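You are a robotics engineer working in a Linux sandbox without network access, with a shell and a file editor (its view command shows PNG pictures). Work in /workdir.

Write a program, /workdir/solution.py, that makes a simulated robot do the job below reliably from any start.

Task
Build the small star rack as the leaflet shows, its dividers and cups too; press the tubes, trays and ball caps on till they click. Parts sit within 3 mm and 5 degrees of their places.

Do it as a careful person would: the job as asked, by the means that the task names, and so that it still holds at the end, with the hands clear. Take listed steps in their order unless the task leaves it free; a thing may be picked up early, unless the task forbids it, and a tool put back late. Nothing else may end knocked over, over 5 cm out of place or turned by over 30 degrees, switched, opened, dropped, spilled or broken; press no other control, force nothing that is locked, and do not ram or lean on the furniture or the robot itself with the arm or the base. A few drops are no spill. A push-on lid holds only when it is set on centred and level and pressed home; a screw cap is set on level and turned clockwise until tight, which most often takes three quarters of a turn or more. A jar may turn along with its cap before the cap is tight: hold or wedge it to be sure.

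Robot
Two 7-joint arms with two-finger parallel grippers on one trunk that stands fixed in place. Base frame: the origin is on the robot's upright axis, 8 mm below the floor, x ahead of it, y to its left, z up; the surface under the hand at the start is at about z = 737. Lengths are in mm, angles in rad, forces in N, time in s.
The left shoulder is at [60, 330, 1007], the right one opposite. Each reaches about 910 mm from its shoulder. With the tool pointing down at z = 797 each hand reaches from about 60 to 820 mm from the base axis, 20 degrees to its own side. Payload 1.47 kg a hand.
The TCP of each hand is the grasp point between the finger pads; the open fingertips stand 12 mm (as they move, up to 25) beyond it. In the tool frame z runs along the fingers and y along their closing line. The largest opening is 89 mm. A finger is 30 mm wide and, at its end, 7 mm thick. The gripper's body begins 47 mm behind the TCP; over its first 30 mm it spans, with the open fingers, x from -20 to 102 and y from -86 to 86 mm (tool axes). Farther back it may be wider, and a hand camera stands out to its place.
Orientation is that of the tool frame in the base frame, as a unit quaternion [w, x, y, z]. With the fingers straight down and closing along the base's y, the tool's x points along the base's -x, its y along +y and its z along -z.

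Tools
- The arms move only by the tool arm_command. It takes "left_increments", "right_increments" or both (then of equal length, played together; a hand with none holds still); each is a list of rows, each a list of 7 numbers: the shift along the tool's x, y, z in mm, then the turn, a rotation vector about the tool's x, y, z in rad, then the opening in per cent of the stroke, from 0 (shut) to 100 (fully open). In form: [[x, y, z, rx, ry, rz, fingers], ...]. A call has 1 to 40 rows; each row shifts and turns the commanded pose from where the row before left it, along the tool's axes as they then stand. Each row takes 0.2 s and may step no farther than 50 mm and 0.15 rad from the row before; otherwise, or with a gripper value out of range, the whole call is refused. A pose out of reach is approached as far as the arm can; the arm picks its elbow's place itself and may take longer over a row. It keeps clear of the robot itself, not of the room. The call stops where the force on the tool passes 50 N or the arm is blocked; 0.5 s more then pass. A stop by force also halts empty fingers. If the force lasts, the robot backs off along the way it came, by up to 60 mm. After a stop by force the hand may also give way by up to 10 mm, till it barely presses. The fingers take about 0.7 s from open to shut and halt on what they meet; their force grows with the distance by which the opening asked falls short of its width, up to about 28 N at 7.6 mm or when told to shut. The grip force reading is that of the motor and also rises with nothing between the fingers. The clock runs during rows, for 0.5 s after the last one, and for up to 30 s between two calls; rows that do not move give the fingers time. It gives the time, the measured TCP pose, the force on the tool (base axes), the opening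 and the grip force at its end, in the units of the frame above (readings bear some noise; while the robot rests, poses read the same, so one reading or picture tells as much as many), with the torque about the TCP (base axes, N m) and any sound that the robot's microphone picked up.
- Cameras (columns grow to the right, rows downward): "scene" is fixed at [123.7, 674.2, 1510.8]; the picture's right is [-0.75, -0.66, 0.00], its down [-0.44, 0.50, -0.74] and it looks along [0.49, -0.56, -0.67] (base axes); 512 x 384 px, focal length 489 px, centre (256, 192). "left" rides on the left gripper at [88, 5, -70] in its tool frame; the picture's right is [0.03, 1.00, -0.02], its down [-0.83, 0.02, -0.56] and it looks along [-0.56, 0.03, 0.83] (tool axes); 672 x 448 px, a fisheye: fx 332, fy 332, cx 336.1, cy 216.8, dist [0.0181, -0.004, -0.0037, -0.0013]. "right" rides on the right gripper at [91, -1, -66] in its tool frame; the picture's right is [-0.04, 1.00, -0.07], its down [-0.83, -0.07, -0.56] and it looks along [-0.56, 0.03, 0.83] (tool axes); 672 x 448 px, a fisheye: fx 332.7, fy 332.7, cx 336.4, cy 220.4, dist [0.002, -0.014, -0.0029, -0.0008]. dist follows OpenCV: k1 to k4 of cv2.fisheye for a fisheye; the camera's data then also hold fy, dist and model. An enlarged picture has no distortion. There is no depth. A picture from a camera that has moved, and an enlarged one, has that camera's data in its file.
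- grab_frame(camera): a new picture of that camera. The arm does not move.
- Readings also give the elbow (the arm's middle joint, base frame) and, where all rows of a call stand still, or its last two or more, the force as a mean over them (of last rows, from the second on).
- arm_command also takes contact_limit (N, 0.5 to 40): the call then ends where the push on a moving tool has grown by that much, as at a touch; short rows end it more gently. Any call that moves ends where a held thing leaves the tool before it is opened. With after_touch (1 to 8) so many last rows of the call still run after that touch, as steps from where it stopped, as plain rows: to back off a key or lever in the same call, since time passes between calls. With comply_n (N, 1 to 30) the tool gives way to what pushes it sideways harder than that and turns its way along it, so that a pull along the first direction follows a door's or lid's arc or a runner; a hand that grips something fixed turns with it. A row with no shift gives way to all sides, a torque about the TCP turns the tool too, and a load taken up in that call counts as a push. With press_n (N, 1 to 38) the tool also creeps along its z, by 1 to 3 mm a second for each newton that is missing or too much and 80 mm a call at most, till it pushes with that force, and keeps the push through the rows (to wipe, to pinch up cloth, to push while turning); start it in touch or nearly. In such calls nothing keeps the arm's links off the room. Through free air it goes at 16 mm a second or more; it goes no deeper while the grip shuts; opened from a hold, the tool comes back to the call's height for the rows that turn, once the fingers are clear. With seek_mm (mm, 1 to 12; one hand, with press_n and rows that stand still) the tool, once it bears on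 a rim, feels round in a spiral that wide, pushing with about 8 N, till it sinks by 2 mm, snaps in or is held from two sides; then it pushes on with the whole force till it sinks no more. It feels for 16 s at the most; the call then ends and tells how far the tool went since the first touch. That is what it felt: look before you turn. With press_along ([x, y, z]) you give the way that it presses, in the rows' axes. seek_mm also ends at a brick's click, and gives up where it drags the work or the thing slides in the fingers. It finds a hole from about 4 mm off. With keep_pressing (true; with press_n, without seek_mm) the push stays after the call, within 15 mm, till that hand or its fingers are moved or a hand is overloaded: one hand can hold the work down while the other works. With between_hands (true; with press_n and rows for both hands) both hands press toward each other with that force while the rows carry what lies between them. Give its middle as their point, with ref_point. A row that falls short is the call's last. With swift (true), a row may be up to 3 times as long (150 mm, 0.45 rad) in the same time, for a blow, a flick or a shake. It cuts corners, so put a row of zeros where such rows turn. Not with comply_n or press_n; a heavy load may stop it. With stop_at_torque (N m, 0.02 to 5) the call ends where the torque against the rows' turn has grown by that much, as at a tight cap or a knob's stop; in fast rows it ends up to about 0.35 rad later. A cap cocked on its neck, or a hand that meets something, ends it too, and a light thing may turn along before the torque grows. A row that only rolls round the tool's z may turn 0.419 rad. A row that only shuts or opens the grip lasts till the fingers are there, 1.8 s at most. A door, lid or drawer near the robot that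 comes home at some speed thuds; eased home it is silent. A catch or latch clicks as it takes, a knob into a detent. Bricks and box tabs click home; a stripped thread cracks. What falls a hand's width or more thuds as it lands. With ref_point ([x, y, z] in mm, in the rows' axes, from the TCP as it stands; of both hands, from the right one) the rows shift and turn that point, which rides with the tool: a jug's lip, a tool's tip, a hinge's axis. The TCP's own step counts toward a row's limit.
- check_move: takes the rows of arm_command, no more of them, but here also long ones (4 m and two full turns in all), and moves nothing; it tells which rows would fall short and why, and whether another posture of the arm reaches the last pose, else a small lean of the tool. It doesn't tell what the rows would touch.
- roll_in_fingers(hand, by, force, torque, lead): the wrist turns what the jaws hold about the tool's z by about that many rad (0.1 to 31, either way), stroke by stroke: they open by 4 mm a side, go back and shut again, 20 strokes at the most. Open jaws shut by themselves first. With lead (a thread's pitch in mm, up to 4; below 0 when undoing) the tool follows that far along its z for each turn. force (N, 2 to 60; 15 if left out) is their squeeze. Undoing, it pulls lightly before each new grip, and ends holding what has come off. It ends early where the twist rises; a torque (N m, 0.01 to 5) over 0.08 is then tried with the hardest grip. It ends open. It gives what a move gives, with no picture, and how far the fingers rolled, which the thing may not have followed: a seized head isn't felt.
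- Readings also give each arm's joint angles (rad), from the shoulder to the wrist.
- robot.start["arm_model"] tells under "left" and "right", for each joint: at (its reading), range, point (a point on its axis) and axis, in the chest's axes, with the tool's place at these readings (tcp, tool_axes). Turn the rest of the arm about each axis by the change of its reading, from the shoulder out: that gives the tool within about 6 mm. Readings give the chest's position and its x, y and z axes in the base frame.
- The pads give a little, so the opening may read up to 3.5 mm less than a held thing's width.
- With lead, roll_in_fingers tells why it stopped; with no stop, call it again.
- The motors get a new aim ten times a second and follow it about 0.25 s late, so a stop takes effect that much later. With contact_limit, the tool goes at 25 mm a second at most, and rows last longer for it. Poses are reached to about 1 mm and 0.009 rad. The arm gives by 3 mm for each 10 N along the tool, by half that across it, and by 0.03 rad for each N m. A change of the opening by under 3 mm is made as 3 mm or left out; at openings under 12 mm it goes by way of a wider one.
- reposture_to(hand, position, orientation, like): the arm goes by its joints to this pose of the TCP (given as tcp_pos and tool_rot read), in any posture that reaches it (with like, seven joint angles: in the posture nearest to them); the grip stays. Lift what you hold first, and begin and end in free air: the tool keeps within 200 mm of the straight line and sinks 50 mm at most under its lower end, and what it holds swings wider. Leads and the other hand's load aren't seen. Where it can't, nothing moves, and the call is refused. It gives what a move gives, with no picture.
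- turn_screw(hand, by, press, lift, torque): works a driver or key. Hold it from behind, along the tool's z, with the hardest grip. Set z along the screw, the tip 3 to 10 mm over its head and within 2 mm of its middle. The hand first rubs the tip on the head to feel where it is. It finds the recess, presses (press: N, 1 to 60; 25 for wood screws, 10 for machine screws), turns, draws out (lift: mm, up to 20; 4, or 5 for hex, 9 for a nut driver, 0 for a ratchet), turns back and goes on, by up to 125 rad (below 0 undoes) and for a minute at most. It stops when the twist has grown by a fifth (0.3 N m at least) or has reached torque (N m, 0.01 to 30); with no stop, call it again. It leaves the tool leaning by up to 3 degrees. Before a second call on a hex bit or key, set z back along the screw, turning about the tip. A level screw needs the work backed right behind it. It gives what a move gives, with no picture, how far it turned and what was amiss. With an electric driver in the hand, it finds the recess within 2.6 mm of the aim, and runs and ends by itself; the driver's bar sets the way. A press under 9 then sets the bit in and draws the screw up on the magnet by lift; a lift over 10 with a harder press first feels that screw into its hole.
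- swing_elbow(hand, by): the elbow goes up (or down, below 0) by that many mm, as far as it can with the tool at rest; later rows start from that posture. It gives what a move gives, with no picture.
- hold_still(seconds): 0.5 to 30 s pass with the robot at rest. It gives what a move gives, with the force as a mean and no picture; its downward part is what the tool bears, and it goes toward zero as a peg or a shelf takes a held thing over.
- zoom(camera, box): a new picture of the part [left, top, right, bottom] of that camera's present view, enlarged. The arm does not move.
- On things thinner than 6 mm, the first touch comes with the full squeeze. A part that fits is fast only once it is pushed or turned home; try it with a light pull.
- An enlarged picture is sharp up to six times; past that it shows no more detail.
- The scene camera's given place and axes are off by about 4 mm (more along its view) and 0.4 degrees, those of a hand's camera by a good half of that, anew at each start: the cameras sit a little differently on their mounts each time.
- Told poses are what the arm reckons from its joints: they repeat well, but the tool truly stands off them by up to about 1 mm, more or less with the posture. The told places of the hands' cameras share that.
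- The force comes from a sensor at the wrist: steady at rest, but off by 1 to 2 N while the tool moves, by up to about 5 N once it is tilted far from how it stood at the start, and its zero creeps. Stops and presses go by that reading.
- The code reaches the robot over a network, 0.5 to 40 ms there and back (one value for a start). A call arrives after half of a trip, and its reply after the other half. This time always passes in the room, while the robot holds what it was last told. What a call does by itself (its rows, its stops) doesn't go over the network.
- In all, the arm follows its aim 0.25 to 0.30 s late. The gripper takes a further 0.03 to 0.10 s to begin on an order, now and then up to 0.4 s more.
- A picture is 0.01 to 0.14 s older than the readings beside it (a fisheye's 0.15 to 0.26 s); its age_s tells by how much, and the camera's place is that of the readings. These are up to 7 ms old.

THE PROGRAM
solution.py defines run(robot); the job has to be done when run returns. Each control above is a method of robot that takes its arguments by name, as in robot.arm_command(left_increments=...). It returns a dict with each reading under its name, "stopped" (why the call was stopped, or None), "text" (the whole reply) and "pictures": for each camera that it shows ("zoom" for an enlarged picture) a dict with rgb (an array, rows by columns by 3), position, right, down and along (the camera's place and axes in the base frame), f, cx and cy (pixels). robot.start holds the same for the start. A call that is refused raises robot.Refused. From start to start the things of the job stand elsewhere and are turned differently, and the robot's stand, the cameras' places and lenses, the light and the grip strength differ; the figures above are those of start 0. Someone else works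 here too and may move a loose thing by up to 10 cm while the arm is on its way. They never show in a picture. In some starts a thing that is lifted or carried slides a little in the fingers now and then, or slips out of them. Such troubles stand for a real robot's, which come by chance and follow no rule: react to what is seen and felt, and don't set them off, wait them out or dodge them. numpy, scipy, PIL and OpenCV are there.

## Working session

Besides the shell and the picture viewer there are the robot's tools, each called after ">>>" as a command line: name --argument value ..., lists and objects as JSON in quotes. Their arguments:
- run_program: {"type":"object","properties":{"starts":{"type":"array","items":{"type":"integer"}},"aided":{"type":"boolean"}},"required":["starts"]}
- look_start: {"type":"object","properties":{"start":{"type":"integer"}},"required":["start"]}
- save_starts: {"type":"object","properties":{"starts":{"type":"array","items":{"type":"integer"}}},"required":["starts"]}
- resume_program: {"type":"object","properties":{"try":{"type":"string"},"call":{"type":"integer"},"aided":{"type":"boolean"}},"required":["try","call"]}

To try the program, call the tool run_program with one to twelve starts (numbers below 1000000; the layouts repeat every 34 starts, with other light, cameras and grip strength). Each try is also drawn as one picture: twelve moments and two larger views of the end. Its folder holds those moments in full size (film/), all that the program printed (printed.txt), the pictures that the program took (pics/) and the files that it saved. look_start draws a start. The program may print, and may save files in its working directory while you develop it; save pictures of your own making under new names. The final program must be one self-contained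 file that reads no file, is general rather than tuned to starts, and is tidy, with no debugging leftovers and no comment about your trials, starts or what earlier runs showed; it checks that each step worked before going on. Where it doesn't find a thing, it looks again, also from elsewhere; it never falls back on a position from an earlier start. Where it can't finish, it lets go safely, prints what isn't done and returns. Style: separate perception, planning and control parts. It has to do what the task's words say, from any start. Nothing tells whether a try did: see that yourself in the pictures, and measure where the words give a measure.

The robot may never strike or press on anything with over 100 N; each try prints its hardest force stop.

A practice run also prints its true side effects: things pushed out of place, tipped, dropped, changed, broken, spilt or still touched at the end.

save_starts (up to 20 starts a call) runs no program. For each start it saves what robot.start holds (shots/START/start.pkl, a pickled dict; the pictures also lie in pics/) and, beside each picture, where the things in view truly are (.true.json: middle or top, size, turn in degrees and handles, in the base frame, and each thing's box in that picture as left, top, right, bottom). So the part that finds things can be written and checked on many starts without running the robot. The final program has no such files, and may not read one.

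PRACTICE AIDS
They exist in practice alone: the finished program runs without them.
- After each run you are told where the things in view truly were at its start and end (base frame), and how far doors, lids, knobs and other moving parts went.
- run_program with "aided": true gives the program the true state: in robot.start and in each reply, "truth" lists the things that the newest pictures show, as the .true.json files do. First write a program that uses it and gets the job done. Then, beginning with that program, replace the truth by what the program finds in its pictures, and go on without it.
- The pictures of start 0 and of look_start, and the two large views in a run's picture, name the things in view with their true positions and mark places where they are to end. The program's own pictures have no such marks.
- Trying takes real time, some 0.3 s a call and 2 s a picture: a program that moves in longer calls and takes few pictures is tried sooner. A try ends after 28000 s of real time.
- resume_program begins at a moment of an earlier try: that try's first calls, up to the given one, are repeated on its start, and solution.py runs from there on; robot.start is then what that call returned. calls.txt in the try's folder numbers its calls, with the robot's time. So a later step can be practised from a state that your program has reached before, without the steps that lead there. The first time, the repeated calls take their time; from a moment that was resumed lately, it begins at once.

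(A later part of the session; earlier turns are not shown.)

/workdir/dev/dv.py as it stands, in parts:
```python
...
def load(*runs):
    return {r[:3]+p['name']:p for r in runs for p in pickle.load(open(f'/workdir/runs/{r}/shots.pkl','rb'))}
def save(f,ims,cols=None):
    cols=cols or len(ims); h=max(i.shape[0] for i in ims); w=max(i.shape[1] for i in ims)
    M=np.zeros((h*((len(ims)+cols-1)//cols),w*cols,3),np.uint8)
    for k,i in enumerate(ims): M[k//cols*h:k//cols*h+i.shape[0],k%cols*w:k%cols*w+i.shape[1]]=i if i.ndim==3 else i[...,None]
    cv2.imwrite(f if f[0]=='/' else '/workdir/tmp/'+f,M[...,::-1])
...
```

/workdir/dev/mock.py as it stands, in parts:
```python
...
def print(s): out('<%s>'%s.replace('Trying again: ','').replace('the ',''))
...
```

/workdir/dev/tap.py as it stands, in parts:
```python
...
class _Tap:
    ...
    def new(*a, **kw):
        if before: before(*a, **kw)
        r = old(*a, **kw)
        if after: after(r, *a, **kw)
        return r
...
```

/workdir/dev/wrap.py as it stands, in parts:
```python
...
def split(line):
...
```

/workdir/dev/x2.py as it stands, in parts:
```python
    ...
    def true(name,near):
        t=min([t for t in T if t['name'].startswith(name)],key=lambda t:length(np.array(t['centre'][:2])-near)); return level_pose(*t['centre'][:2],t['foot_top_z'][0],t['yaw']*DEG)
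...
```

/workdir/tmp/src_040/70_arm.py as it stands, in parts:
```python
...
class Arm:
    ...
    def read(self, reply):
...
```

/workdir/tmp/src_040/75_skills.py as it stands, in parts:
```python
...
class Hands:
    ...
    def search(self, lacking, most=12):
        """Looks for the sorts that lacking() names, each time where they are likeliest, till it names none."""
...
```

```bash
cd /workdir && W=150 ./lg 40 107 1150 5000 | grep -v "STUDY\|missing {('white\|None$" | head -50
```

```text
1211.3 #821 find f145 white cap [286 266 745.] t82? missing {}
1216.7 #825 refit white cap f146 False s0.51 [274 268 743.6] tilt 83 moved [0 0 0.] r[0 0 0.]
1316.8 #881 find f153 white cap [301 537 745.] t83? missing {}
1325.6 #885 refit white cap f154 False s0.51 [302.9 549.3 743.6] tilt 83 moved [0 0 0.] r[0 0 0.]
1356.3 #896 find f157 white cap [860 71 748.] t0? missing {}
1365.3 #900 refit white cap f158 True s0.97 [882.4 73.6 743.6] tilt 83 moved [22 2.3 8.] r[19.5 -80.7 -2.3]
1365.3 #900 RELAY white cap
1365.3 #900 MAKE_ROOM white cap
1365.3 #900 SHOVE_RACK
1365.3 #900 DRAG
1374.4 #903 feel l 4.0 left 0.0 off [0.3 -0.5 0.5] r[-0.2 0.2 -0.] F [0.9 -0.4 -0.1]
1376.8 #904 feel l 2.5 left 0.0 off [0.3 -0.4 0.1] r[-0.2 0.2 -0.] F [0.8 -0.6 0.]
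1376.8 #904 RECOVER the left arm did not come down on the white cap
1378.0 #905 == STEP 9 white cap cpu 169
1378.0 #905 RELAY white cap
1378.0 #905 MAKE_ROOM white cap
1378.0 #905 SHOVE_RACK
1378.0 #905 DRAG
1384.6 #908 RECOVER no arm can get there
1384.6 #908 == STEP 9 white cap cpu 173
1485.3 #965 find f165 white cap [292 143 745.] t82? missing {}
1492.2 #969 refit white cap f166 False s0.56 [291.7 155.3 743.2] tilt 83 moved [0 0 0.] r[0 0 0.]
1513.4 #983 reposture_to
1519.3 #986 find f168 white cap [279 -104 745.] t83? missing {}
1523.3 #990 refit white cap f169 False s0.52 [279.2 -91.1 743.5] tilt 83 moved [0 0 0.] r[0 0 0.]
1651.4 #1061 find f177 white cap [669 443 753.] t83? missing {}
1659.7 #1065 refit white cap f178 False s0.38 [671.3 455.3 751.7] tilt 83 moved [0 0 0.] r[0 0 0.]
1666.8 #1067 reposture_to
1737.4 #1093 find f185 white cap [292 408 745.] t82? missing {}
1746.8 #1097 refit white cap f186 False s0.42 [281.5 401.3 743.4] tilt 83 moved [0 0 0.] r[0 0 0.]
1781.0 #1113 reposture_to
1786.9 #1116 RECOVER no white cap is to be found
1786.9 #1116 == STEP 9 white cap cpu 255
1992.1 #1221 find f201 white cap [283 112 745.] t82? missing {}
2005.0 #1226 refit white cap f202 False s0.44 [295.2 110.7 743.6] tilt 83 moved [0 0 0.] r[0 0 0.]
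2029.7 #1240 find f204 white cap [296 436 745.] t82? missing {}
2041.1 #1244 refit white cap f205 False s0.42 [297.5 448.7 743.6] tilt 83 moved [0 0 0.] r[0 0 0.]
2155.5 #1284 RECOVER no white cap is to be found
2155.5 #1284 == STEP 9 white cap cpu 338
2169.5 #1288 find f215 white cap [267 -255 745.] t83? missing {}
2173.6 #1292 refit white cap f216 False s0.41 [257.1 -248.1 743.6] tilt 83 moved [0 0 0.] r[0 0 0.]
2221.1 #1319 find f219 white cap [283 181 745.] t83? missing {}
2229.5 #1321 reposture_to
2233.7 #1325 refit white cap f220 False s0.56 [270.5 183.6 743.5] tilt 83 moved [0 0 0.] r[0 0 0.]
2332.8 #1379 find f226 white cap [343 465 753.] t83? missing {}
2337.7 #1383 refit white cap f227 False s0.32 [341.7 477.6 751.6] tilt 83 moved [0 0 0.] r[0 0 0.]
2391.8 #1414 reposture_to
2479.8 #1458 find f235 white cap [404 -34 756.] t0? missing {}
2488.6 #1462 refit white cap f236 False s0.33 [404.3 -34.4 743.2] tilt 0 moved [0 0 0.] r[0 0 0.]
2492.4 #1465 find f237 white cap [401 -32 753.] t82? missing {}
```

```bash
cd /workdir && cat dev/fv.py | head -40; W=150 ./lg 40 107 1350 1400 all; python - <<'E'
from PIL import Image
import glob
fs=['runs/040_start107/v%04d.jpg'%n for n in (770,774,821,825,896,899,900)]
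import os
fs=[f for f in fs if os.path.exists(f)]
print(fs)
ims=[Image.open(f).resize((450,300)) for f in fs]
W=Image.new('RGB',(450*3,300*((len(ims)+2)//3)))
for k,i in enumerate(ims): W.paste(i,(450*(k%3),300*(k//3)))
W.save('tmp/a.png')
E
```

```text
exec(open('/workdir/dev/dv.py').read())
# usage: fv.py RUN:START k... ; overlays of logged fits
ims=[]; r=None
for a in sys.argv[1:]:
    if ':' in a: r=a; continue
    raw=a.endswith('r'); last=a.rstrip('r').endswith('z'); k=int(a.rstrip('rz'))
    for f in fits(r,ks=[k]):
        for v in f['views'][-1:] if last else f['views']:
            items=[(SHAPES[f['kind']],f['at'])] if 'kind' in f else [(SHAPES[p[1]],p[2]) for p in f['parts']+f['new']]
            im=overlay(v,[] if raw else items,1,most=900)
            H=int(os.environ.get("H",448)); im=cv2.resize(im,None,fx=H/im.shape[0],fy=H/im.shape[0],interpolation=cv2.INTER_AREA)
            cv2.putText(im,'%s f%d %s'%(r,k,f['tag']),(5,15),0,.5,(255,255,255)); ims.append(im)
save('a.png',ims,min(len(ims),1400//max(i.shape[1] for i in ims)))
1350.3 #893 go r 18 [560.9 -480 1114.2] tilt 26 spin 90 err [0.9 0 -0.8] r[-0.1 0 0.1] q3 -0.5
1356.3 #895 go l 26 [604.9 188.3 981.2] tilt 25 spin 90 err [-0.5 -0.8 -0.3] r[0.2 0.1 0.4] q3 -0.3
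1356.3 #896 find f157 white cap [860 71 748.] t0? missing {}
1365.3 #898 go l 23 [767 42.6 954.5] tilt 26 spin 179 err [-0.1 -1.1 -0.2] r[0.2 -0.2 -0.3] q3 -0.6
1365.3 #900 refit white cap f158 True s0.97 [882.4 73.6 743.6] tilt 83 moved [22 2.3 8.] r[19.5 -80.7 -2.3]
1365.3 #900 pick? white cap [870 71 745.] None
1365.3 #900 RELAY white cap
1365.3 #900 pick? white cap [870 71 745.] None
1365.3 #900 MAKE_ROOM white cap
1365.3 #900 SHOVE_RACK
1365.3 #900 DRAG
1370.5 #902 go l 9 [857.3 113.9 1124.3] tilt 44 spin 165 err [0.4 -0.4 0.3] r[-0.2 0.2 -0.] q3 -0.4
1374.4 #903 feel l 4.0 left 0.0 off [0.3 -0.5 0.5] r[-0.2 0.2 -0.] F [0.9 -0.4 -0.1]
1376.8 #904 feel l 2.5 left 0.0 off [0.3 -0.4 0.1] r[-0.2 0.2 -0.] F [0.8 -0.6 0.]
1376.8 #904 RECOVER the left arm did not come down on the white cap
1378.0 #905 go l 2 [857.2 113.7 1052.1] tilt 44 spin 165 err [0.3 -0.6 0.3] r[-0.2 0.2 -0.] q3 -0.4
1378.0 #905 == STEP 9 white cap cpu 169
1378.0 #905 SEARCH
1378.0 #905 SEARCH
1378.0 #905 pick? white cap [870 71 745.] None
1378.0 #905 RELAY white cap
1378.0 #905 pick? white cap [870 71 745.] None
1378.0 #905 MAKE_ROOM white cap
1378.0 #905 SHOVE_RACK
1378.0 #905 DRAG
1378.0 #905 STUDY
1384.6 #907 go l 12 [779.7 44.6 931.9] tilt 25 spin 179 err [0.1 -0.2 0.1] r[0.1 0.2 -0.1] q3 -0.5
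1384.6 #908 RECOVER no arm can get there
1384.6 #908 == STEP 9 white cap cpu 173
1384.6 #908 SEARCH
1387.9 #910 go l 8 [630.8 43.5 997.] tilt 13 spin 179 err [-0.2 0.5 -0.3] r[-0.2 -0.3 -0.3] q3 -0.6
1387.9 #911 find f159 missing {('white', 'cap'): 1}
1387.9 #911 STUDY
1393.0 #913 go l 15 [618.1 385.2 902.1] tilt 13 spin -179 err [-1.1 -0.6 -0.6] r[-0.2 -0.2 0.1] q3 -0.8
1398.3 #916 go l 22 [669.4 445.9 908.3] tilt 12 spin -29 err [0 -0.4 0.1] r[0.3 0 0.2] q3 -1.0
['runs/040_start107/v0770.jpg', 'runs/040_start107/v0774.jpg', 'runs/040_start107/v0821.jpg', 'runs/040_start107/v0825.jpg', 'runs/040_start107/v0896.jpg', 'runs/040_start107/v0899.jpg', 'runs/040_start107/v0900.jpg']
```

View /workdir/tmp/a.png

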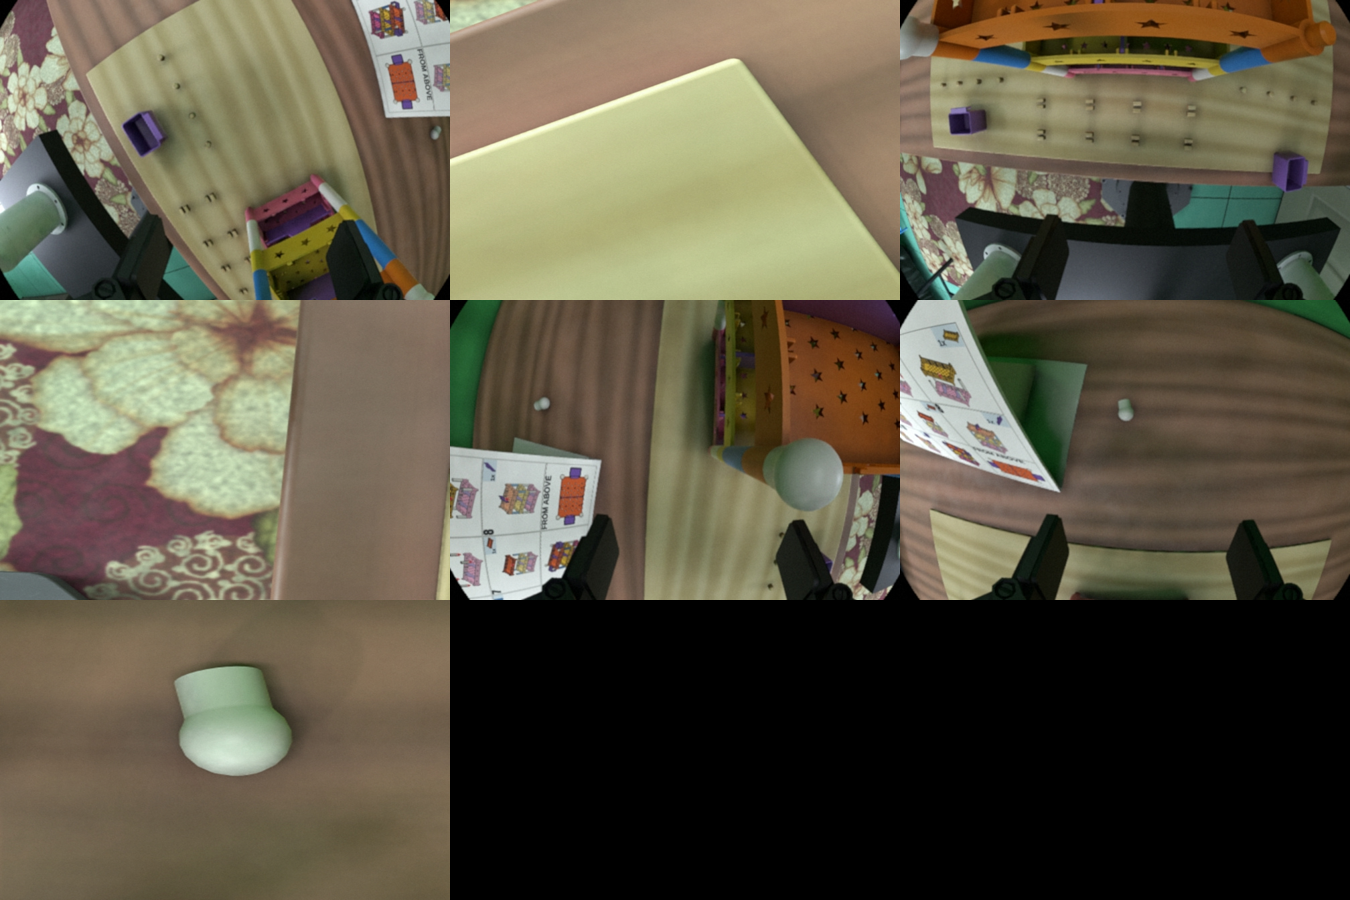

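```bash
cd /workdir && cat > dev/t_wind.py <<'E'
import re,glob,sys,collections
c=collections.Counter()
for f in sorted(sum([glob.glob('runs/%03d_start*/log.txt'%int(r)) for r in sys.argv[1:]],[])):
    L=open(f).read().split('\n'); load=None
    for i,l in enumerate(L):
        if re.search(r'opening 0 -> ',l) or re.search(r'opening 20\.99',l): load=True
        elif 'opening' in l or 'left the tool' in l: load=None
        m=re.search(r'go (\w) (\d+) \[ *5(59|60|61|58)\.\d* +-?4(79|80|81|78)\.\d* +111\d.*q3 (-?[\d.]+)',l)
        if m and abs(float(m[5]))>0.8:
            ok='reposture' in L[i+1]
            c[(m[1],bool(load),ok)]+=1
            if load or not ok: print(f[5:-8],l.split()[0],m[1],'load' if load else '',m[5],'ok' if ok else 'REFUSED', [x for x in L[i-3:i] if 'CHECK' in x][:1])
print(c)
E
python dev/t_wind.py 34 38 39 40 | cut -c1-200; grep -l swing_elbow -r dev tmp/*.py runs/*/calls.txt 2>/dev/null | head; grep -h CHECK runs/04*/log.txt runs/039*/log.txt | cut -c1-330 | head -8
```

```text
034_start74 954.3 l load 2.1 REFUSED []
034_start74 966.1 l load 2.1 REFUSED []
034_start75 769.9 l load 1.6 ok []
034_start77 1066.3 r load 1.9 REFUSED []
034_start78 759.9 l load 1.4 ok []
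034_start78 1037.6 l load 2.0 REFUSED []
034_start79 1125.3 r load -1.2 ok []
034_start79 1423.2 r load 1.8 REFUSED []
038_start47 882.6 r load 0.9 ok []
039_start35 1077.3 l load 1.9 REFUSED []
039_start35 1088.0 l load 1.9 REFUSED []
039_start41 968.9 l load 1.2 ok []
039_start46 1006.0 r load 1.0 ok []
039_start48 1238.4 r load 1.5 ok []
040_start107 979.7 l load 1.8 REFUSED []
040_start107 994.8 l load 1.8 REFUSED []
040_start107 1044.8 l load 1.9 REFUSED []
Counter({('r', False, True): 51, ('l', False, True): 23, ('l', True, False): 8, ('r', True, True): 4, ('l', True, True): 3, ('r', True, False): 2})
tmp/sol_012.py
runs/012_start0/calls.txt
runs/012_start1/calls.txt
runs/012_start2/calls.txt
runs/012_start4/calls.txt
runs/014_start0/calls.txt
runs/014_start1/calls.txt
runs/014_start2/calls.txt
runs/014_start4/calls.txt
```

```bash
cd /workdir && cat src/50_kinematics.py; cat mkres; sed -n 70,100p dev/tap.py | cut -c1-260
```

```text
# ======================================================================================
# PLANNING: what an arm can reach
# ======================================================================================

DOWN = np.diag([-1.0, 1.0, -1.0])
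JOINT_GIVE = np.array([0.6, 0.6, 1.15, 1.15, 1.15, 1.45, 1.45]) * 1e-6  # rad for each N mm
# The forearm bulges to its left, and the robot may let the wrist and the elbow sway outward by this much.
BULGE, SWAY = 35.0, (24.0, 110.0)


def tool_axes(way, spin):
    """Axes of a tool that points along a way; with the way straight down, spin 0 has its camera toward the robot."""
    return swing(-Z, unit(way)) @ turn(Z * spin) @ DOWN


def spin_of(tool):
    return yaw_of(swing(tool[:3, 2], -Z) @ tool[:3, :3] @ DOWN)


def many_turns(axis, angles):
    x, y, z = axis
    cross = np.array([(0, -z, y), (z, 0, -x), (-y, x, 0)])
    return np.eye(3) + np.sin(angles)[:, None, None] * cross + (1 - np.cos(angles))[:, None, None] * (cross @ cross)


class Chain:
    """An arm's joints. It is solved for many poses at once, always in the posture with the elbow on top."""

    def __init__(self, start, side):
        model = start["arm_model"][side]
        chest = pose(start["chest position"], np.transpose(start["chest axes"]))
        self.points = apply(chest, model["point"])
        self.axes = unit(np.array(model["axis"]) @ chest[:3, :3].T)
        self.zero, self.limits = np.array(model["at"]), np.array(model["range"])
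        self.tool = chest @ pose(model["tcp"], np.transpose(model["tool_axes"]))
        self.shoulder = self.points[0]
        self.span = length(self.points[3] - self.points[1]) + length(self.points[4] - self.points[3])
        self.handed = -np.sign(self.axes[0, 2])

    def forward(self, joints):
        """Tool poses, and a point on the axis and the axis of each joint."""
        motion = np.tile(np.eye(4), (len(joints), 1, 1))
        points, axes = np.empty((2, len(joints), 7, 3))
        for k, (point, axis) in enumerate(zip(self.points, self.axes)):
            points[:, k], axes[:, k] = motion[:, :3, :3] @ point + motion[:, :3, 3], motion[:, :3, :3] @ axis
            step = np.tile(np.eye(4), (len(joints), 1, 1))
            step[:, :3, :3] = many_turns(axis, joints[:, k] - self.zero[k])
            step[:, :3, 3] = point - step[:, :3, :3] @ point
            motion = motion @ step
        return motion @ self.tool, points, axes

    def bearing(self, tools):
        """Direction from the shoulder to the flange, seen from above."""
        way = tools[..., :3, 3] - 150 * tools[..., :3, 2] - self.shoulder
        return np.arctan2(way[..., 1], way[..., 0])

    def solve(self, tools):
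        """Joint angles for tool poses, and by how much (about in mm) they miss them."""
        joints = np.tile([0, 0.3, 0, 1.8, 0, 1.2, 0], (len(tools), 1))
        joints[:, 0] = -self.handed * self.bearing(tools)
        reached, _, axes = self.forward(joints)
        across, along = (np.sum(tools[:, :3, 0] * reached[:, :3, k], 1) for k in (1, 0))
        joints[:, 6] += np.arctan2(across, along) * np.sum(axes[:, 6] * reached[:, :3, 2], 1)
        misses, free = np.full(len(tools), np.inf), np.array([1, 1, 0, 1, 1, 1, 1])
        for _ in range(22):
            open_ = np.flatnonzero(misses > 0.1)
            if not len(open_):
                break
            reached, points, axes = self.forward(joints[open_])
            twist = Rotation.from_matrix(tools[open_, :3, :3] @ reached[:, :3, :3].transpose(0, 2, 1)).as_rotvec()
            miss = np.hstack([tools[open_, :3, 3] - reached[:, :3, 3], 250 * twist])
            slopes = np.concatenate([np.cross(axes, reached[:, None, :3, 3] - points), 250 * axes], 2) * free[:, None]
            change = np.linalg.solve(slopes @ slopes.transpose(0, 2, 1) + 15.0 ** 2 * np.eye(7), slopes @ miss[..., None])[..., 0]
            joints[open_] += change / np.maximum(np.abs(change).max(1, keepdims=True) / 0.4, 1)
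            joints[:, 3], misses[open_] = np.maximum(joints[:, 3], 0.5), length(miss)
        joints[:, 6] = wrap(joints[:, 6])
        return joints, misses

    def strain(self, tools, counted=7):
        """For each tool pose a cost that is infinite out of reach, points along the wrist and the forearm, and the joints."""
        joints, miss = self.solve(tools)
        _, points, axes = self.forward(joints)
        stretch = length(points[:, 4] - self.shoulder) / self.span
        room = np.minimum(joints - self.limits[:, 0], self.limits[:, 1] - joints)[:, :counted].min(1)
        cost = (np.maximum(stretch - 0.86, 0) / 0.08) ** 2 + (np.maximum(0.42 - stretch, 0) / 0.05) ** 2
        cost += (np.maximum(0.6 - room, 0) / 0.35) ** 2 + (joints[:, 4] / 1.2) ** 2
        cost += (np.maximum(joints[:, 5] - 1.9, 0) / 0.4) ** 2 + (np.maximum(0.55 - joints[:, 5], 0) / 0.25) ** 2
        cost[(miss > 1) | (stretch > 0.98) | (room < 0.12) | (joints[:, 5] < 0.15) | (np.abs(joints[:, 4]) > 2)] = np.inf
        wrist, elbow, left = points[:, 4], points[:, 3], axes[:, 5]
        links = [tools[:, :3, 3] - 245 * tools[:, :3, 2]]
        for share in (0, 0.25, 0.5, 0.75):
            sway = np.sign(self.shoulder[1]) * np.interp(share, (0, 1), SWAY)
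            links += [wrist + share * (elbow - wrist) + aside * left for aside in (min(sway, 0), max(sway, 0) + BULGE)]
        return cost, np.stack(links, 1), joints

    def give(self, joints, force):
        """The shift and the turn by which the tool gives way to a force on it."""
        tool, points, axes = (result[0] for result in self.forward(joints[None]))
        slopes = np.hstack([np.cross(axes, tool[:3, 3] - points), axes])
        along = tool[:3, 2] * (tool[:3, 2] @ force)
        return (JOINT_GIVE * (slopes[:, :3] @ force)) @ slopes + np.r_[0.15 * force + 0.2 * along, 0, 0, 0]

    def winding(self, tool, last_joint):
        """The tool's spin, counted so that it changes without a jump over the last joint's whole range."""
        guess = self.bearing(tool) + self.handed * last_joint + math.pi
        return guess + wrap(spin_of(tool) - guess)


#!/bin/bash
# mkres RUN START CALL : build a program that resumes from the job state saved at that call
cd /workdir
python - $1 $2 $3 <<'PY'
import sys,pickle,base64
r=pickle.load(open('/workdir/runs/%03d_start%s/fits.pkl'%(int(sys.argv[1]),sys.argv[2]),'rb'))['states']
if int(sys.argv[3]) not in r: print('states at',list(r)); sys.exit(1)
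open('tmp/res.py','w').write('''
import base64
_S = pickle.loads(base64.b64decode(%r))
def _arm_init(s, robot, side):
    mount, told, aim, asked, busy, lens = _S['arms'][side == 'right']
    s.robot, s.side, s.chain, s.load, s.busy, s.clicks = robot, side, Chain(_S['model'], side), None, busy, 0; s.failures = []
    s.read(robot.hold_still(seconds=0.5)); s.aim, s.asked, s.mount, s.told_mount = aim, asked, mount, told
    s.lens = View.__new__(View); s.lens.__dict__.update(lens)
Arm.__init__ = _arm_init
def _survey(s):
    s.scene.board = _S['board']
    for c, k, at, seat, home in _S['parts']:
        p = Part(c, k, at); p.seat, p.home = seat, home; s.scene.parts.append(p)
Hands.survey = _survey
''' % base64.b64encode(pickle.dumps(r[int(sys.argv[3])])))
PY
[ $? = 0 ] && cat $4 </dev/null >> tmp/res.py && ./mk tmp/res.py
def _add0(job, step): _state(job); _log('== STEP', LEAFLET.index(step) + 1, step.colour, step.kind, 'cpu %.0f' % time.process_time())
_wrap(Job, 'add_part', _add0); _wrap(Job, 'lay_base', _add0)
_run = run
import builtins
def print(*a, **k):
    if k.get('file') or not str(a[0]).startswith(('Step', 'Trying')): builtins.print(*a, **k)
    elif str(a[0]).startswith('Steps'): builtins.print(a[0][:40])
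def run(robot):
    t0 = time.time()
    try: _run(_Tap(robot))
    except Exception: print(traceback.format_exc().splitlines()[-1][:150]); _log(traceback.format_exc())
    pickle.dump(dict(fits=_T['fits'], states=_T.get('states')), open('fits.pkl', 'wb')); print('wall %.0f sim %.0f cpu %.0f calls %d' % (time.time() - t0, _T['t'], time.process_time(), _T['n']))
```

```bash
cd /workdir && cat > dev/t_drop.py <<'E'
import re,glob,sys,collections
c=collections.Counter(); held=collections.Counter()
for f in sorted(sum([glob.glob('runs/%03d_start*/log.txt'%int(r)) for r in sys.argv[1:]],[])):
    L=open(f).read().split('\n'); phase=''; t0=None; last=''; pick=''
    for i,l in enumerate(L):
        if not l.strip() or not re.match(r' *[\d.]+ #',l): continue
        t=float(l.split()[0])
        if 'pick?' in l and 'None' not in l: pick=re.sub(r'\s+',' ',l[l.index('pick?')+6:]); pick=re.sub(r'slant.*','',pick); phase='pick'
        m=re.search(r'  (SEAT|SET_DOWN|HAND_OVER)$',l)
        if m: phase=m[1]; c[phase]+=1
        if re.search(r'opening (0|20\.99\d*) -> ',l): t0=t
        m=re.search(r'go (\w) (\d+) (\[.*?\])',l)
        if m: last=re.sub(r'\s+',' ',m[3])
        if 'RECOVER' in l and 'is not in the' in l:
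            how='left' if 'left the tool' in L[i-1] else 'grip' if 'opening' in L[i-1] else 'other'
            print(f[5:-8].replace('_start','/'),t,phase,how,'%.0fs'%(t-t0),pick,'| last',last if how=='left' else '', re.findall(r'row \d+',L[i-1]))
print(c)
E
python dev/t_drop.py 34 38 39 40 | cut -c1-170
```

```text
034/70 964.7 pick left 10s white cap [356. -97. 749.] right grasp 11 w21 lean 49  | last [359.6 -85. 849.4] ['row 21']
034/72 857.5 pick grip 1s white cap [ 218. -220. 744.] right grasp 0 w26 lean 36  | last  []
034/74 558.8 pick left 3s orange tray [ 613. -328. 767.] right grasp 10 w3 lean 4  | last [ 548. -386.9 840.7] ['row 5']
034/75 183.5 pick left 3s white tube [502. 195. 800.] left grasp 2 w16 lean 0  | last [501.6 195.5 849.5] ['row 7']
034/78 937.3 pick grip 1s white cap [299. -24. 748.] right grasp 4 w26 lean 8  | last  []
034/78 1142.5 SEAT left 5s purple cup [ 306. -278. 769.] right grasp 5 w2 lean 20  | last [ 312.3 -295. 868.3] ['row 5']
034/78 1160.4 pick left 3s purple cup [ 323. -270. 769.] right grasp 5 w2 lean 20  | last [ 330.5 -287.7 852.1] ['row 7']
034/79 532.1 pick left 4s purple divider [382. -14. 748.] left grasp 3 w3 lean 0  | last [381.3 -14.3 834.4] ['row 9']
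034/79 846.8 pick grip 2s purple divider [354. -16. 728.] right grasp 0 w29 lean 45  | last  []
034/79 1026.8 pick left 3s purple divider [ 583. -309. 760.] right grasp 3 w3 lean 0  | last [ 583.3 -308.6 835.2] ['row 7']
034/79 1047.3 pick grip 1s purple divider [ 595. -287. 730.] right grasp 0 w30 lean 0  | last  []
034/79 1069.9 pick grip 2s purple divider [ 605. -272. 731.] right grasp 0 w30 lean 0  | last  []
034/79 1095.4 pick left 4s purple divider [ 617. -258. 731.] right grasp 0 w30 lean 0  | last [ 658.2 -274.5 834.3] ['row 9']
034/79 1436.8 SET_DOWN left 28s white cap [ 389. -344. 738.] right grasp 0 w30 lean 15  | last [ 556.3 -259.1 843.7] ['row 12']
034/87 141.2 SEAT left 5s purple divider [515. 89. 760.] right grasp 9 w3 lean 0  | last [515. 89.8 865.7] ['row 5']
034/87 833.7 SEAT left 80s orange tray [ 737. -242. 773.] right grasp 12 w3 lean 16  | last [ 594.6 -103.2 1028.1] ['row 14']
038/79 353.7 pick left 3s yellow tray [610. 203. 765.] left grasp 3 w3 lean 0  | last [613.7 290.5 834.7] ['row 6']
038/79 663.5 pick left 3s purple divider [ 380. -160. 748.] right grasp 4 w3 lean 15  | last [ 381.4 -157.6 837.8] ['row 7']
038/79 1177.6 SEAT left 6s purple cup [423. 253. 754.] left grasp 2 w2 lean 0  | last [440.7 254.9 854.7] ['row 10']
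039/37 754.7 pick left 4s white cap [510. 144. 738.] left grasp 12 w21 lean 41  | last [515.2 152.2 835.8] ['row 9']
039/37 938.8 pick left 7s white cap [ 334. -229. 735.] right grasp 13 w21 lean 3  | last [ 328. -228.6 844.7] ['row 9']
039/37 991.0 SET_DOWN left 9s white cap [572. 181. 738.] left grasp 0 w21 lean 0  | last [569. 176. 836.9] ['row 12']
039/41 258.2 pick left 3s white tube [ 460. -334. 798.] right grasp 2 w16 lean 0  | last [ 461. -334.6 850.7] ['row 6']
039/41 549.6 SEAT left 6s purple divider [398. -69. 763.] right grasp 3 w3 lean 0  | last [397.9 -69.8 864.4] ['row 7']
039/46 193.7 pick left 3s purple divider [399. 81. 759.] left grasp 3 w3 lean 0  | last [399.2 80.8 847.6] ['row 6']
039/46 910.6 pick grip 1s white cap [ 296. -169. 747.] right grasp 16 w26 lean 26  | last  []
039/48 451.3 pick left 4s purple divider [293. 101. 753.] left grasp 2 w3 lean 15  | last [293. 99.1 841.1] ['row 9']
039/48 712.8 pick left 3s orange tray [ 636. -271. 766.] right grasp 10 w3 lean 3  | last [ 586.5 -345.6 840.3] ['row 6']
039/48 1207.8 SEAT left 6s purple cup [ 374. -348. 758.] right grasp 8 w2 lean 10  | last [ 363.4 -333.6 858.1] ['row 6']
039/50 539.8 SEAT left 5s blue tube [ 369. -191. 783.] right grasp 1 w16 lean 15  | last [ 372.6 -190.9 881.8] ['row 4']
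039/51 829.3 pick grip 1s white cap [ 353. -229. 747.] right grasp 0 w26 lean 7  | last  []
039/51 895.8 SET_DOWN left 14s white cap [381. 78. 747.] right grasp 0 w21 lean 0  | last [504. 193.7 845.4] ['row 11']
039/51 991.2 pick grip 1s white cap [ 357. -226. 747.] right grasp 0 w26 lean 7  | last  []
040/103 438.7 SEAT left 6s purple divider [345. 176. 749.] left grasp 2 w3 lean 15  | last [344.9 172.8 850. ] ['row 7']
040/103 740.0 pick left 3s purple divider [313. 190. 748.] left grasp 4 w3 lean 15  | last [313.3 188.5 839.1] ['row 5']
040/103 760.1 SEAT left 5s purple divider [313. 189. 749.] left grasp 4 w3 lean 15  | last [313.4 186.7 851.3] ['row 5']
040/103 820.5 SEAT left 18s purple divider [340. 206. 732.] left grasp 0 w30 lean 15  | last [ 559.8 -480.4 1116.1] ['row 13']
040/103 1023.5 HAND_OVER left 16s purple divider [ 565. -145. 732.] right grasp 0 w30 lean 15  | last [356.7 -70.9 975.3] ['row 12']
040/107 1048.1 SEAT left 23s white cap [529. 264. 753.] left grasp 10 w21 lean 57  | last [ 559.6 480. 1115.4] ['row 14']
040/112 935.9 pick grip 1s white cap [299. -24. 748.] right grasp 3 w26 lean 8  | last  []
040/112 965.7 pick grip 1s white cap [299. -27. 749.] right grasp 2 w26 lean 9  | last  []
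040/112 1002.6 pick grip 1s white cap [299. -30. 748.] left grasp 0 w26 lean 10  | last  []
040/114 264.6 pick left 3s white tube [ 422. -207. 795.] right grasp 2 w16 lean 0  | last [ 420.6 -206.3 845.6] ['row 5']
040/114 1048.4 pick grip 1s white cap [ 297. -171. 746.] right grasp 16 w26 lean 40  | last  []
040/114 1082.2 pick grip 1s white cap [ 292. -173. 746.] right grasp 6 w26 lean 25  | last  []
040/117 990.5 SET_DOWN left 14s white cap [416. 223. 754.] left grasp 0 w21 lean 13  | last [557.4 199.2 861.2] ['row 2']
040/117 1105.4 SEAT left 6s purple cup [378. 299. 770.] left grasp 1 w2 lean 10  | last [361.1 305.3 872.1] ['row 4']
Counter({'SEAT': 626, 'SET_DOWN': 96, 'HAND_OVER': 7})
```

```bash
cd /workdir && cat > dev/t_capw.py <<'E'
import re,glob,sys,collections
for f in sorted(sum([glob.glob('runs/%03d_start*/log.txt'%int(r)) for r in sys.argv[1:]],[])):
    L=open(f).read().split('\n'); pick=''; tilt=''
    for i,l in enumerate(L):
        if 'refit white cap' in l: tilt=re.search(r'tilt \d+',l)[0]
        if 'pick?' in l and 'None' not in l: pick=re.sub(r'\s+',' ',l[l.index('pick?')+6:])
        m=re.search(r'opening 0 -> ([\d.]+)',l)
        if m and 'cap' in pick and 'w21' not in pick:
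            nxt=[re.sub(r'\s+',' ',x[12:])[:62] for x in L[i+1:i+12] if 'held' in x or 'RECOVER' in x][:2]
            print(f[5:-8].replace('_start','/'),l.split()[0],pick[10:],tilt,'->',m[1],nxt[0][-40:] if nxt else '')
E
python dev/t_capw.py 31 34 38 39 40 | cut -c1-170; grep -n "BALL\b\|BALL_\|SLEEVE" src/20_models.py | head
```

```text
031/1 950.6 [495. 289. 739.] left grasp 0 w30 lean 14 slant 0.03 cost 4.3 tilt 83 -> 28.9 140 moved [-0.4 0.2 1.6] r[-0.9 -4.4 1.5
031/15 971.5 [ 602. -415. 746.] right grasp 0 w30 lean 2 slant 0.03 cost 5.1 tilt 83 -> 29.6 148 moved [-0.9 0.1 2.2] r[ 0.5 -3.1 0.7
031/16 967.9 [325. 251. 739.] left grasp 12 w30 lean 31 slant 0.13 cost 6.0 tilt 83 -> 28.8 200 moved [ 0.1 0.1 -1.4] r[ -4.7 -15.1 
031/17 798.9 [ 353. -229. 748.] right grasp 10 w30 lean 16 slant -0.06 cost 4.5 tilt 83 -> 28.8 140 moved [ 0.7 0.4 -0.3] r[-1.4 0.4 -0.
031/18 1010.9 [ 381. -333. 748.] right grasp 2 w30 lean 16 slant -0.06 cost 4.2 tilt 83 -> 29.2 142 moved [-0.4 0.3 2.3] r[-0.3 1.1 -0.4
031/3 82.7 [ 407. -163. 739.] right grasp 2 w30 lean 14 slant 0.03 cost 4.7 tilt 83 -> 28.9 140 moved [-1. 0.1 1.8] r[-1.6 -2.9 1.1]
034/72 762.7 [ 281. -384. 752.] right grasp 5 w30 lean 28 slant 0.11 cost 7.3 tilt 83 -> 29.0 144 moved [0.3 0.2 0.6] r[ 3.9 8.8 -0.2]
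034/72 856.1 [ 218. -220. 744.] right grasp 0 w26 lean 36 slant 0.06 cost 6.7 tilt 83 -> 20.5 R the white cap is not in the right hand
034/72 889.1 [359. 131. 752.] left grasp 0 w29 lean 4 slant -0.07 cost 4.2 tilt 83 -> 28.7 154 moved [-0.7 0. 0.5] r[-3.9 -5.9 1.2]
034/72 994.3 [ 223. -213. 744.] right grasp 2 w30 lean 31 slant 0.18 cost 8.4 tilt 83 -> 29.7 146 moved [-0.7 0.1 2.4] r[ 6. -0.2 4.5]
034/76 791.0 [ 374. -367. 748.] right grasp 2 w26 lean 7 slant 0.06 cost 4.2 tilt 83 -> 25.6 151 moved [-1.3 0. 1.1] r[-2.2 -2.6 0.6]
034/78 936.4 [299. -24. 748.] right grasp 4 w26 lean 8 slant 0.09 cost 7.8 tilt 124 -> 20.3 R the white cap is not in the right hand
034/78 977.4 [300. -27. 748.] left grasp 0 w26 lean 10 slant 0.01 cost 5.1 tilt 132 -> 25.6 241 moved [ 0. -0.1 0.8] r[ 2.9 4. -6.1]
034/79 1317.7 [ 334. -254. 730.] right grasp 0 w30 lean 17 slant -0.03 cost 5.8 tilt 83 -> 29.6 212 moved [-0.5 -0. -0.6] r[-0.7 -3.4 0.
034/79 1408.4 [ 389. -344. 738.] right grasp 0 w30 lean 15 slant -0.06 cost 4.5 tilt 83 -> 28.9 138 moved [-0.9 0.4 1.7] r[ 0.6 -15.5 6.
038/47 939.8 [ 349. -401. 734.] right grasp 26 w30 lean 17 slant -0.13 cost 6.4 tilt 83 -> 28.8 140 moved [-0.8 0. 1. ] r[-0.8 2.3 -1.6]
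038/79 77.5 [463. 186. 738.] right grasp 0 w30 lean 3 slant -0.06 cost 5.0 tilt 83 -> 28.9 140 moved [1.4 0.3 0.1] r[ 0.2 -2.7 3.7]
038/79 935.7 [ 334. -254. 731.] right grasp 2 w30 lean 16 slant 0.06 cost 5.5 tilt 83 -> 29.2 202 moved [-0.8 -0. -0.9] r[ -5.3 -17.6 
038/79 1036.7 [ 385. -344. 738.] right grasp 0 w30 lean 15 slant -0.06 cost 4.4 tilt 83 -> 29.2 142 moved [-1.3 0.3 1.4] r[ 4.2 9.9 -0.1
039/35 1066.6 [321. 363. 739.] left grasp 12 w30 lean 17 slant -0.03 cost 6.4 tilt 83 -> 29.2 206 moved [-0.3 -0.2 -0.7] r[ 0.5 -1.1 0
039/37 93.9 [ 409. -163. 738.] left grasp 0 w30 lean 3 slant 0.06 cost 5.2 tilt 83 -> 29.2 141 moved [-1.9 -0. 0.4] r[-1.1 3.3 0.5]
039/46 909.6 [ 296. -169. 747.] right grasp 16 w26 lean 26 slant 0.15 cost 7.2 tilt 158 -> 19.5 R the white cap is not in the right hand
039/46 944.4 [ 298. -173. 747.] right grasp 4 w26 lean 34 slant 0.34 cost 7.5 tilt 162 -> 25.5 152 moved [-0.7 0.1 0.8] r[ 2.1 -1.2 2.2
039/48 995.7 [ 370. -280. 743.] right grasp 2 w30 lean 14 slant 0.03 cost 4.6 tilt 83 -> 29.1 154 moved [-1.7 0.2 1.1] r[ 0.3 -3.2 -0.
039/48 1108.1 [347. 297. 743.] left grasp 1 w30 lean 17 slant -0.03 cost 4.9 tilt 83 -> 29.1 206 moved [-1.4 -0.1 1.8] r[ 3.8 11.2 -2
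039/49 791.2 [ 602. -416. 746.] right grasp 3 w30 lean 3 slant -0.06 cost 5.3 tilt 83 -> 29.6 152 moved [-1.8 0.1 1.7] r[ -8.1 -16.4 1
039/50 995.9 [324. 250. 739.] left grasp 2 w30 lean 31 slant 0.06 cost 5.6 tilt 83 -> 29.2 206 moved [-0.1 -0.2 0.2] r[ 5.2 13.9 -0
039/51 828.3 [ 353. -229. 747.] right grasp 0 w26 lean 7 slant -0.06 cost 4.1 tilt 83 -> 20.0 R the white cap is not in the right hand
039/51 990.3 [ 357. -226. 747.] right grasp 0 w26 lean 7 slant 0.06 cost 4.2 tilt 83 -> 20.3 R the white cap is not in the right hand
040/107 963.7 [356. 277. 753.] left grasp 0 w30 lean 15 slant 0.06 cost 4.4 tilt 83 -> 29.2 144 moved [-2.6 -0.1 3.2] r[ 2.6 -27.1 -
040/112 934.9 [299. -24. 748.] right grasp 3 w26 lean 8 slant 0.09 cost 7.4 tilt 124 -> 20.4 R the white cap is not in the right hand
040/112 964.7 [299. -27. 749.] right grasp 2 w26 lean 9 slant -0.15 cost 8.6 tilt 130 -> 20.0 R the white cap is not in the right hand
040/112 1001.6 [299. -30. 748.] left grasp 0 w26 lean 10 slant 0.10 cost 6.4 tilt 124 -> 20.4 ER the white cap is not in the left hand
040/112 1032.9 [299. -30. 748.] left grasp 3 w29 lean 19 slant -0.14 cost 6.3 tilt 122 -> 28.8 239 moved [-0.3 -0.2 1.4] r[ 1.1 -3.3 -2
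040/114 1047.5 [ 297. -171. 746.] right grasp 16 w26 lean 40 slant 0.15 cost 7.2 tilt 158 -> 20.4 R the white cap is not in the right hand
040/114 1081.2 [ 292. -173. 746.] right grasp 6 w26 lean 25 slant 0.24 cost 6.7 tilt 162 -> 20.7 R the white cap is not in the right hand
040/117 766.1 [ 602. -417. 746.] right grasp 0 w30 lean 2 slant 0.03 cost 5.1 tilt 83 -> 29.5 144 moved [-1.7 0. 1.5] r[-0.1 -2.3 1.1]
040/120 887.2 [ 381. -332. 749.] right grasp 2 w30 lean 16 slant -0.06 cost 4.1 tilt 83 -> 28.8 n136 moved [-0.9 0.2 1.1] r[2.5 8.7 1.8]
040/121 929.8 [598. 238. 749.] left grasp 0 w30 lean 2 slant -0.03 cost 3.7 tilt 83 -> 28.8 196 moved [-0.8 -0.1 0.5] r[-2.4 -5.3 1.
10:BALL_HEIGHT, BALL_RADIUS, SLEEVE_RADIUS = 17.5, 10.5, 8.35
11:BALL = Z * BALL_HEIGHT
68:    shape = Shape().rod(0, 0, (0, 12), SLEEVE_RADIUS).ball((0, 0, BALL_HEIGHT), BALL_RADIUS)
69:    return shape.ring(0, 0, 0, SLEEVE_RADIUS, 50).ring(0, 0, 0, 6.1, 24)
```

```bash
cd /workdir && ls shots | tr '\n' ' '; python - <<'E'
import json,glob,numpy as np
for s in sorted(glob.glob('shots/*'),key=lambda s:int(s.split('/')[1]))[:20]:
    T={}
    for f in glob.glob(s+'/pics/*.true.json'):
        d=json.load(open(f)); d=d if isinstance(d,list) else d.get('things',d)
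        for t in d:
            T[t['name']]=t
    if s.endswith('/0'): print(list(T)); 
    print(s,[(k,{a:b for a,b in v.items() if a not in('name','box')}) for k,v in T.items() if 'leaf' in k or 'board' in k])
E
grep -n "def on_bare_table" -A8 src/*.py
```

```text
0 1 10 11 12 13 14 15 16 17 18 19 2 3 4 5 6 7 8 9 ['pink star tray', 'purple divider', 'purple hanging cup', 'yellow star tray', 'orange star tray', 'white tube', 'blue tube']
shots/0 []
shots/1 []
shots/2 []
shots/3 []
shots/4 []
shots/5 []
shots/6 []
shots/7 []
shots/8 []
shots/9 []
shots/10 []
shots/11 []
shots/12 []
shots/13 []
shots/14 []
shots/15 []
shots/16 []
shots/17 []
shots/18 []
shots/19 []
src/35_finding.py:178:def on_bare_table(local):
src/35_finding.py-179-    """Whether points, in the board's frame, are over the table and away from the leaflet and the things at its ends."""
src/35_finding.py-180-    x, y = local[..., 0], local[..., 1]
src/35_finding.py-181-    return (-x < BOARD_HALF[0] + 55) & (x < BOARD_HALF[0] + np.where(y > 50, 35, 220)) & (np.abs(y) < BOARD_HALF[1] + 150)
src/35_finding.py-182-
src/35_finding.py-183-
src/35_finding.py-184-class Overhead:
src/35_finding.py-185-    """Colour cues of several views, brought together in level layers over a window of the table."""
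src/35_finding.py-186-
```

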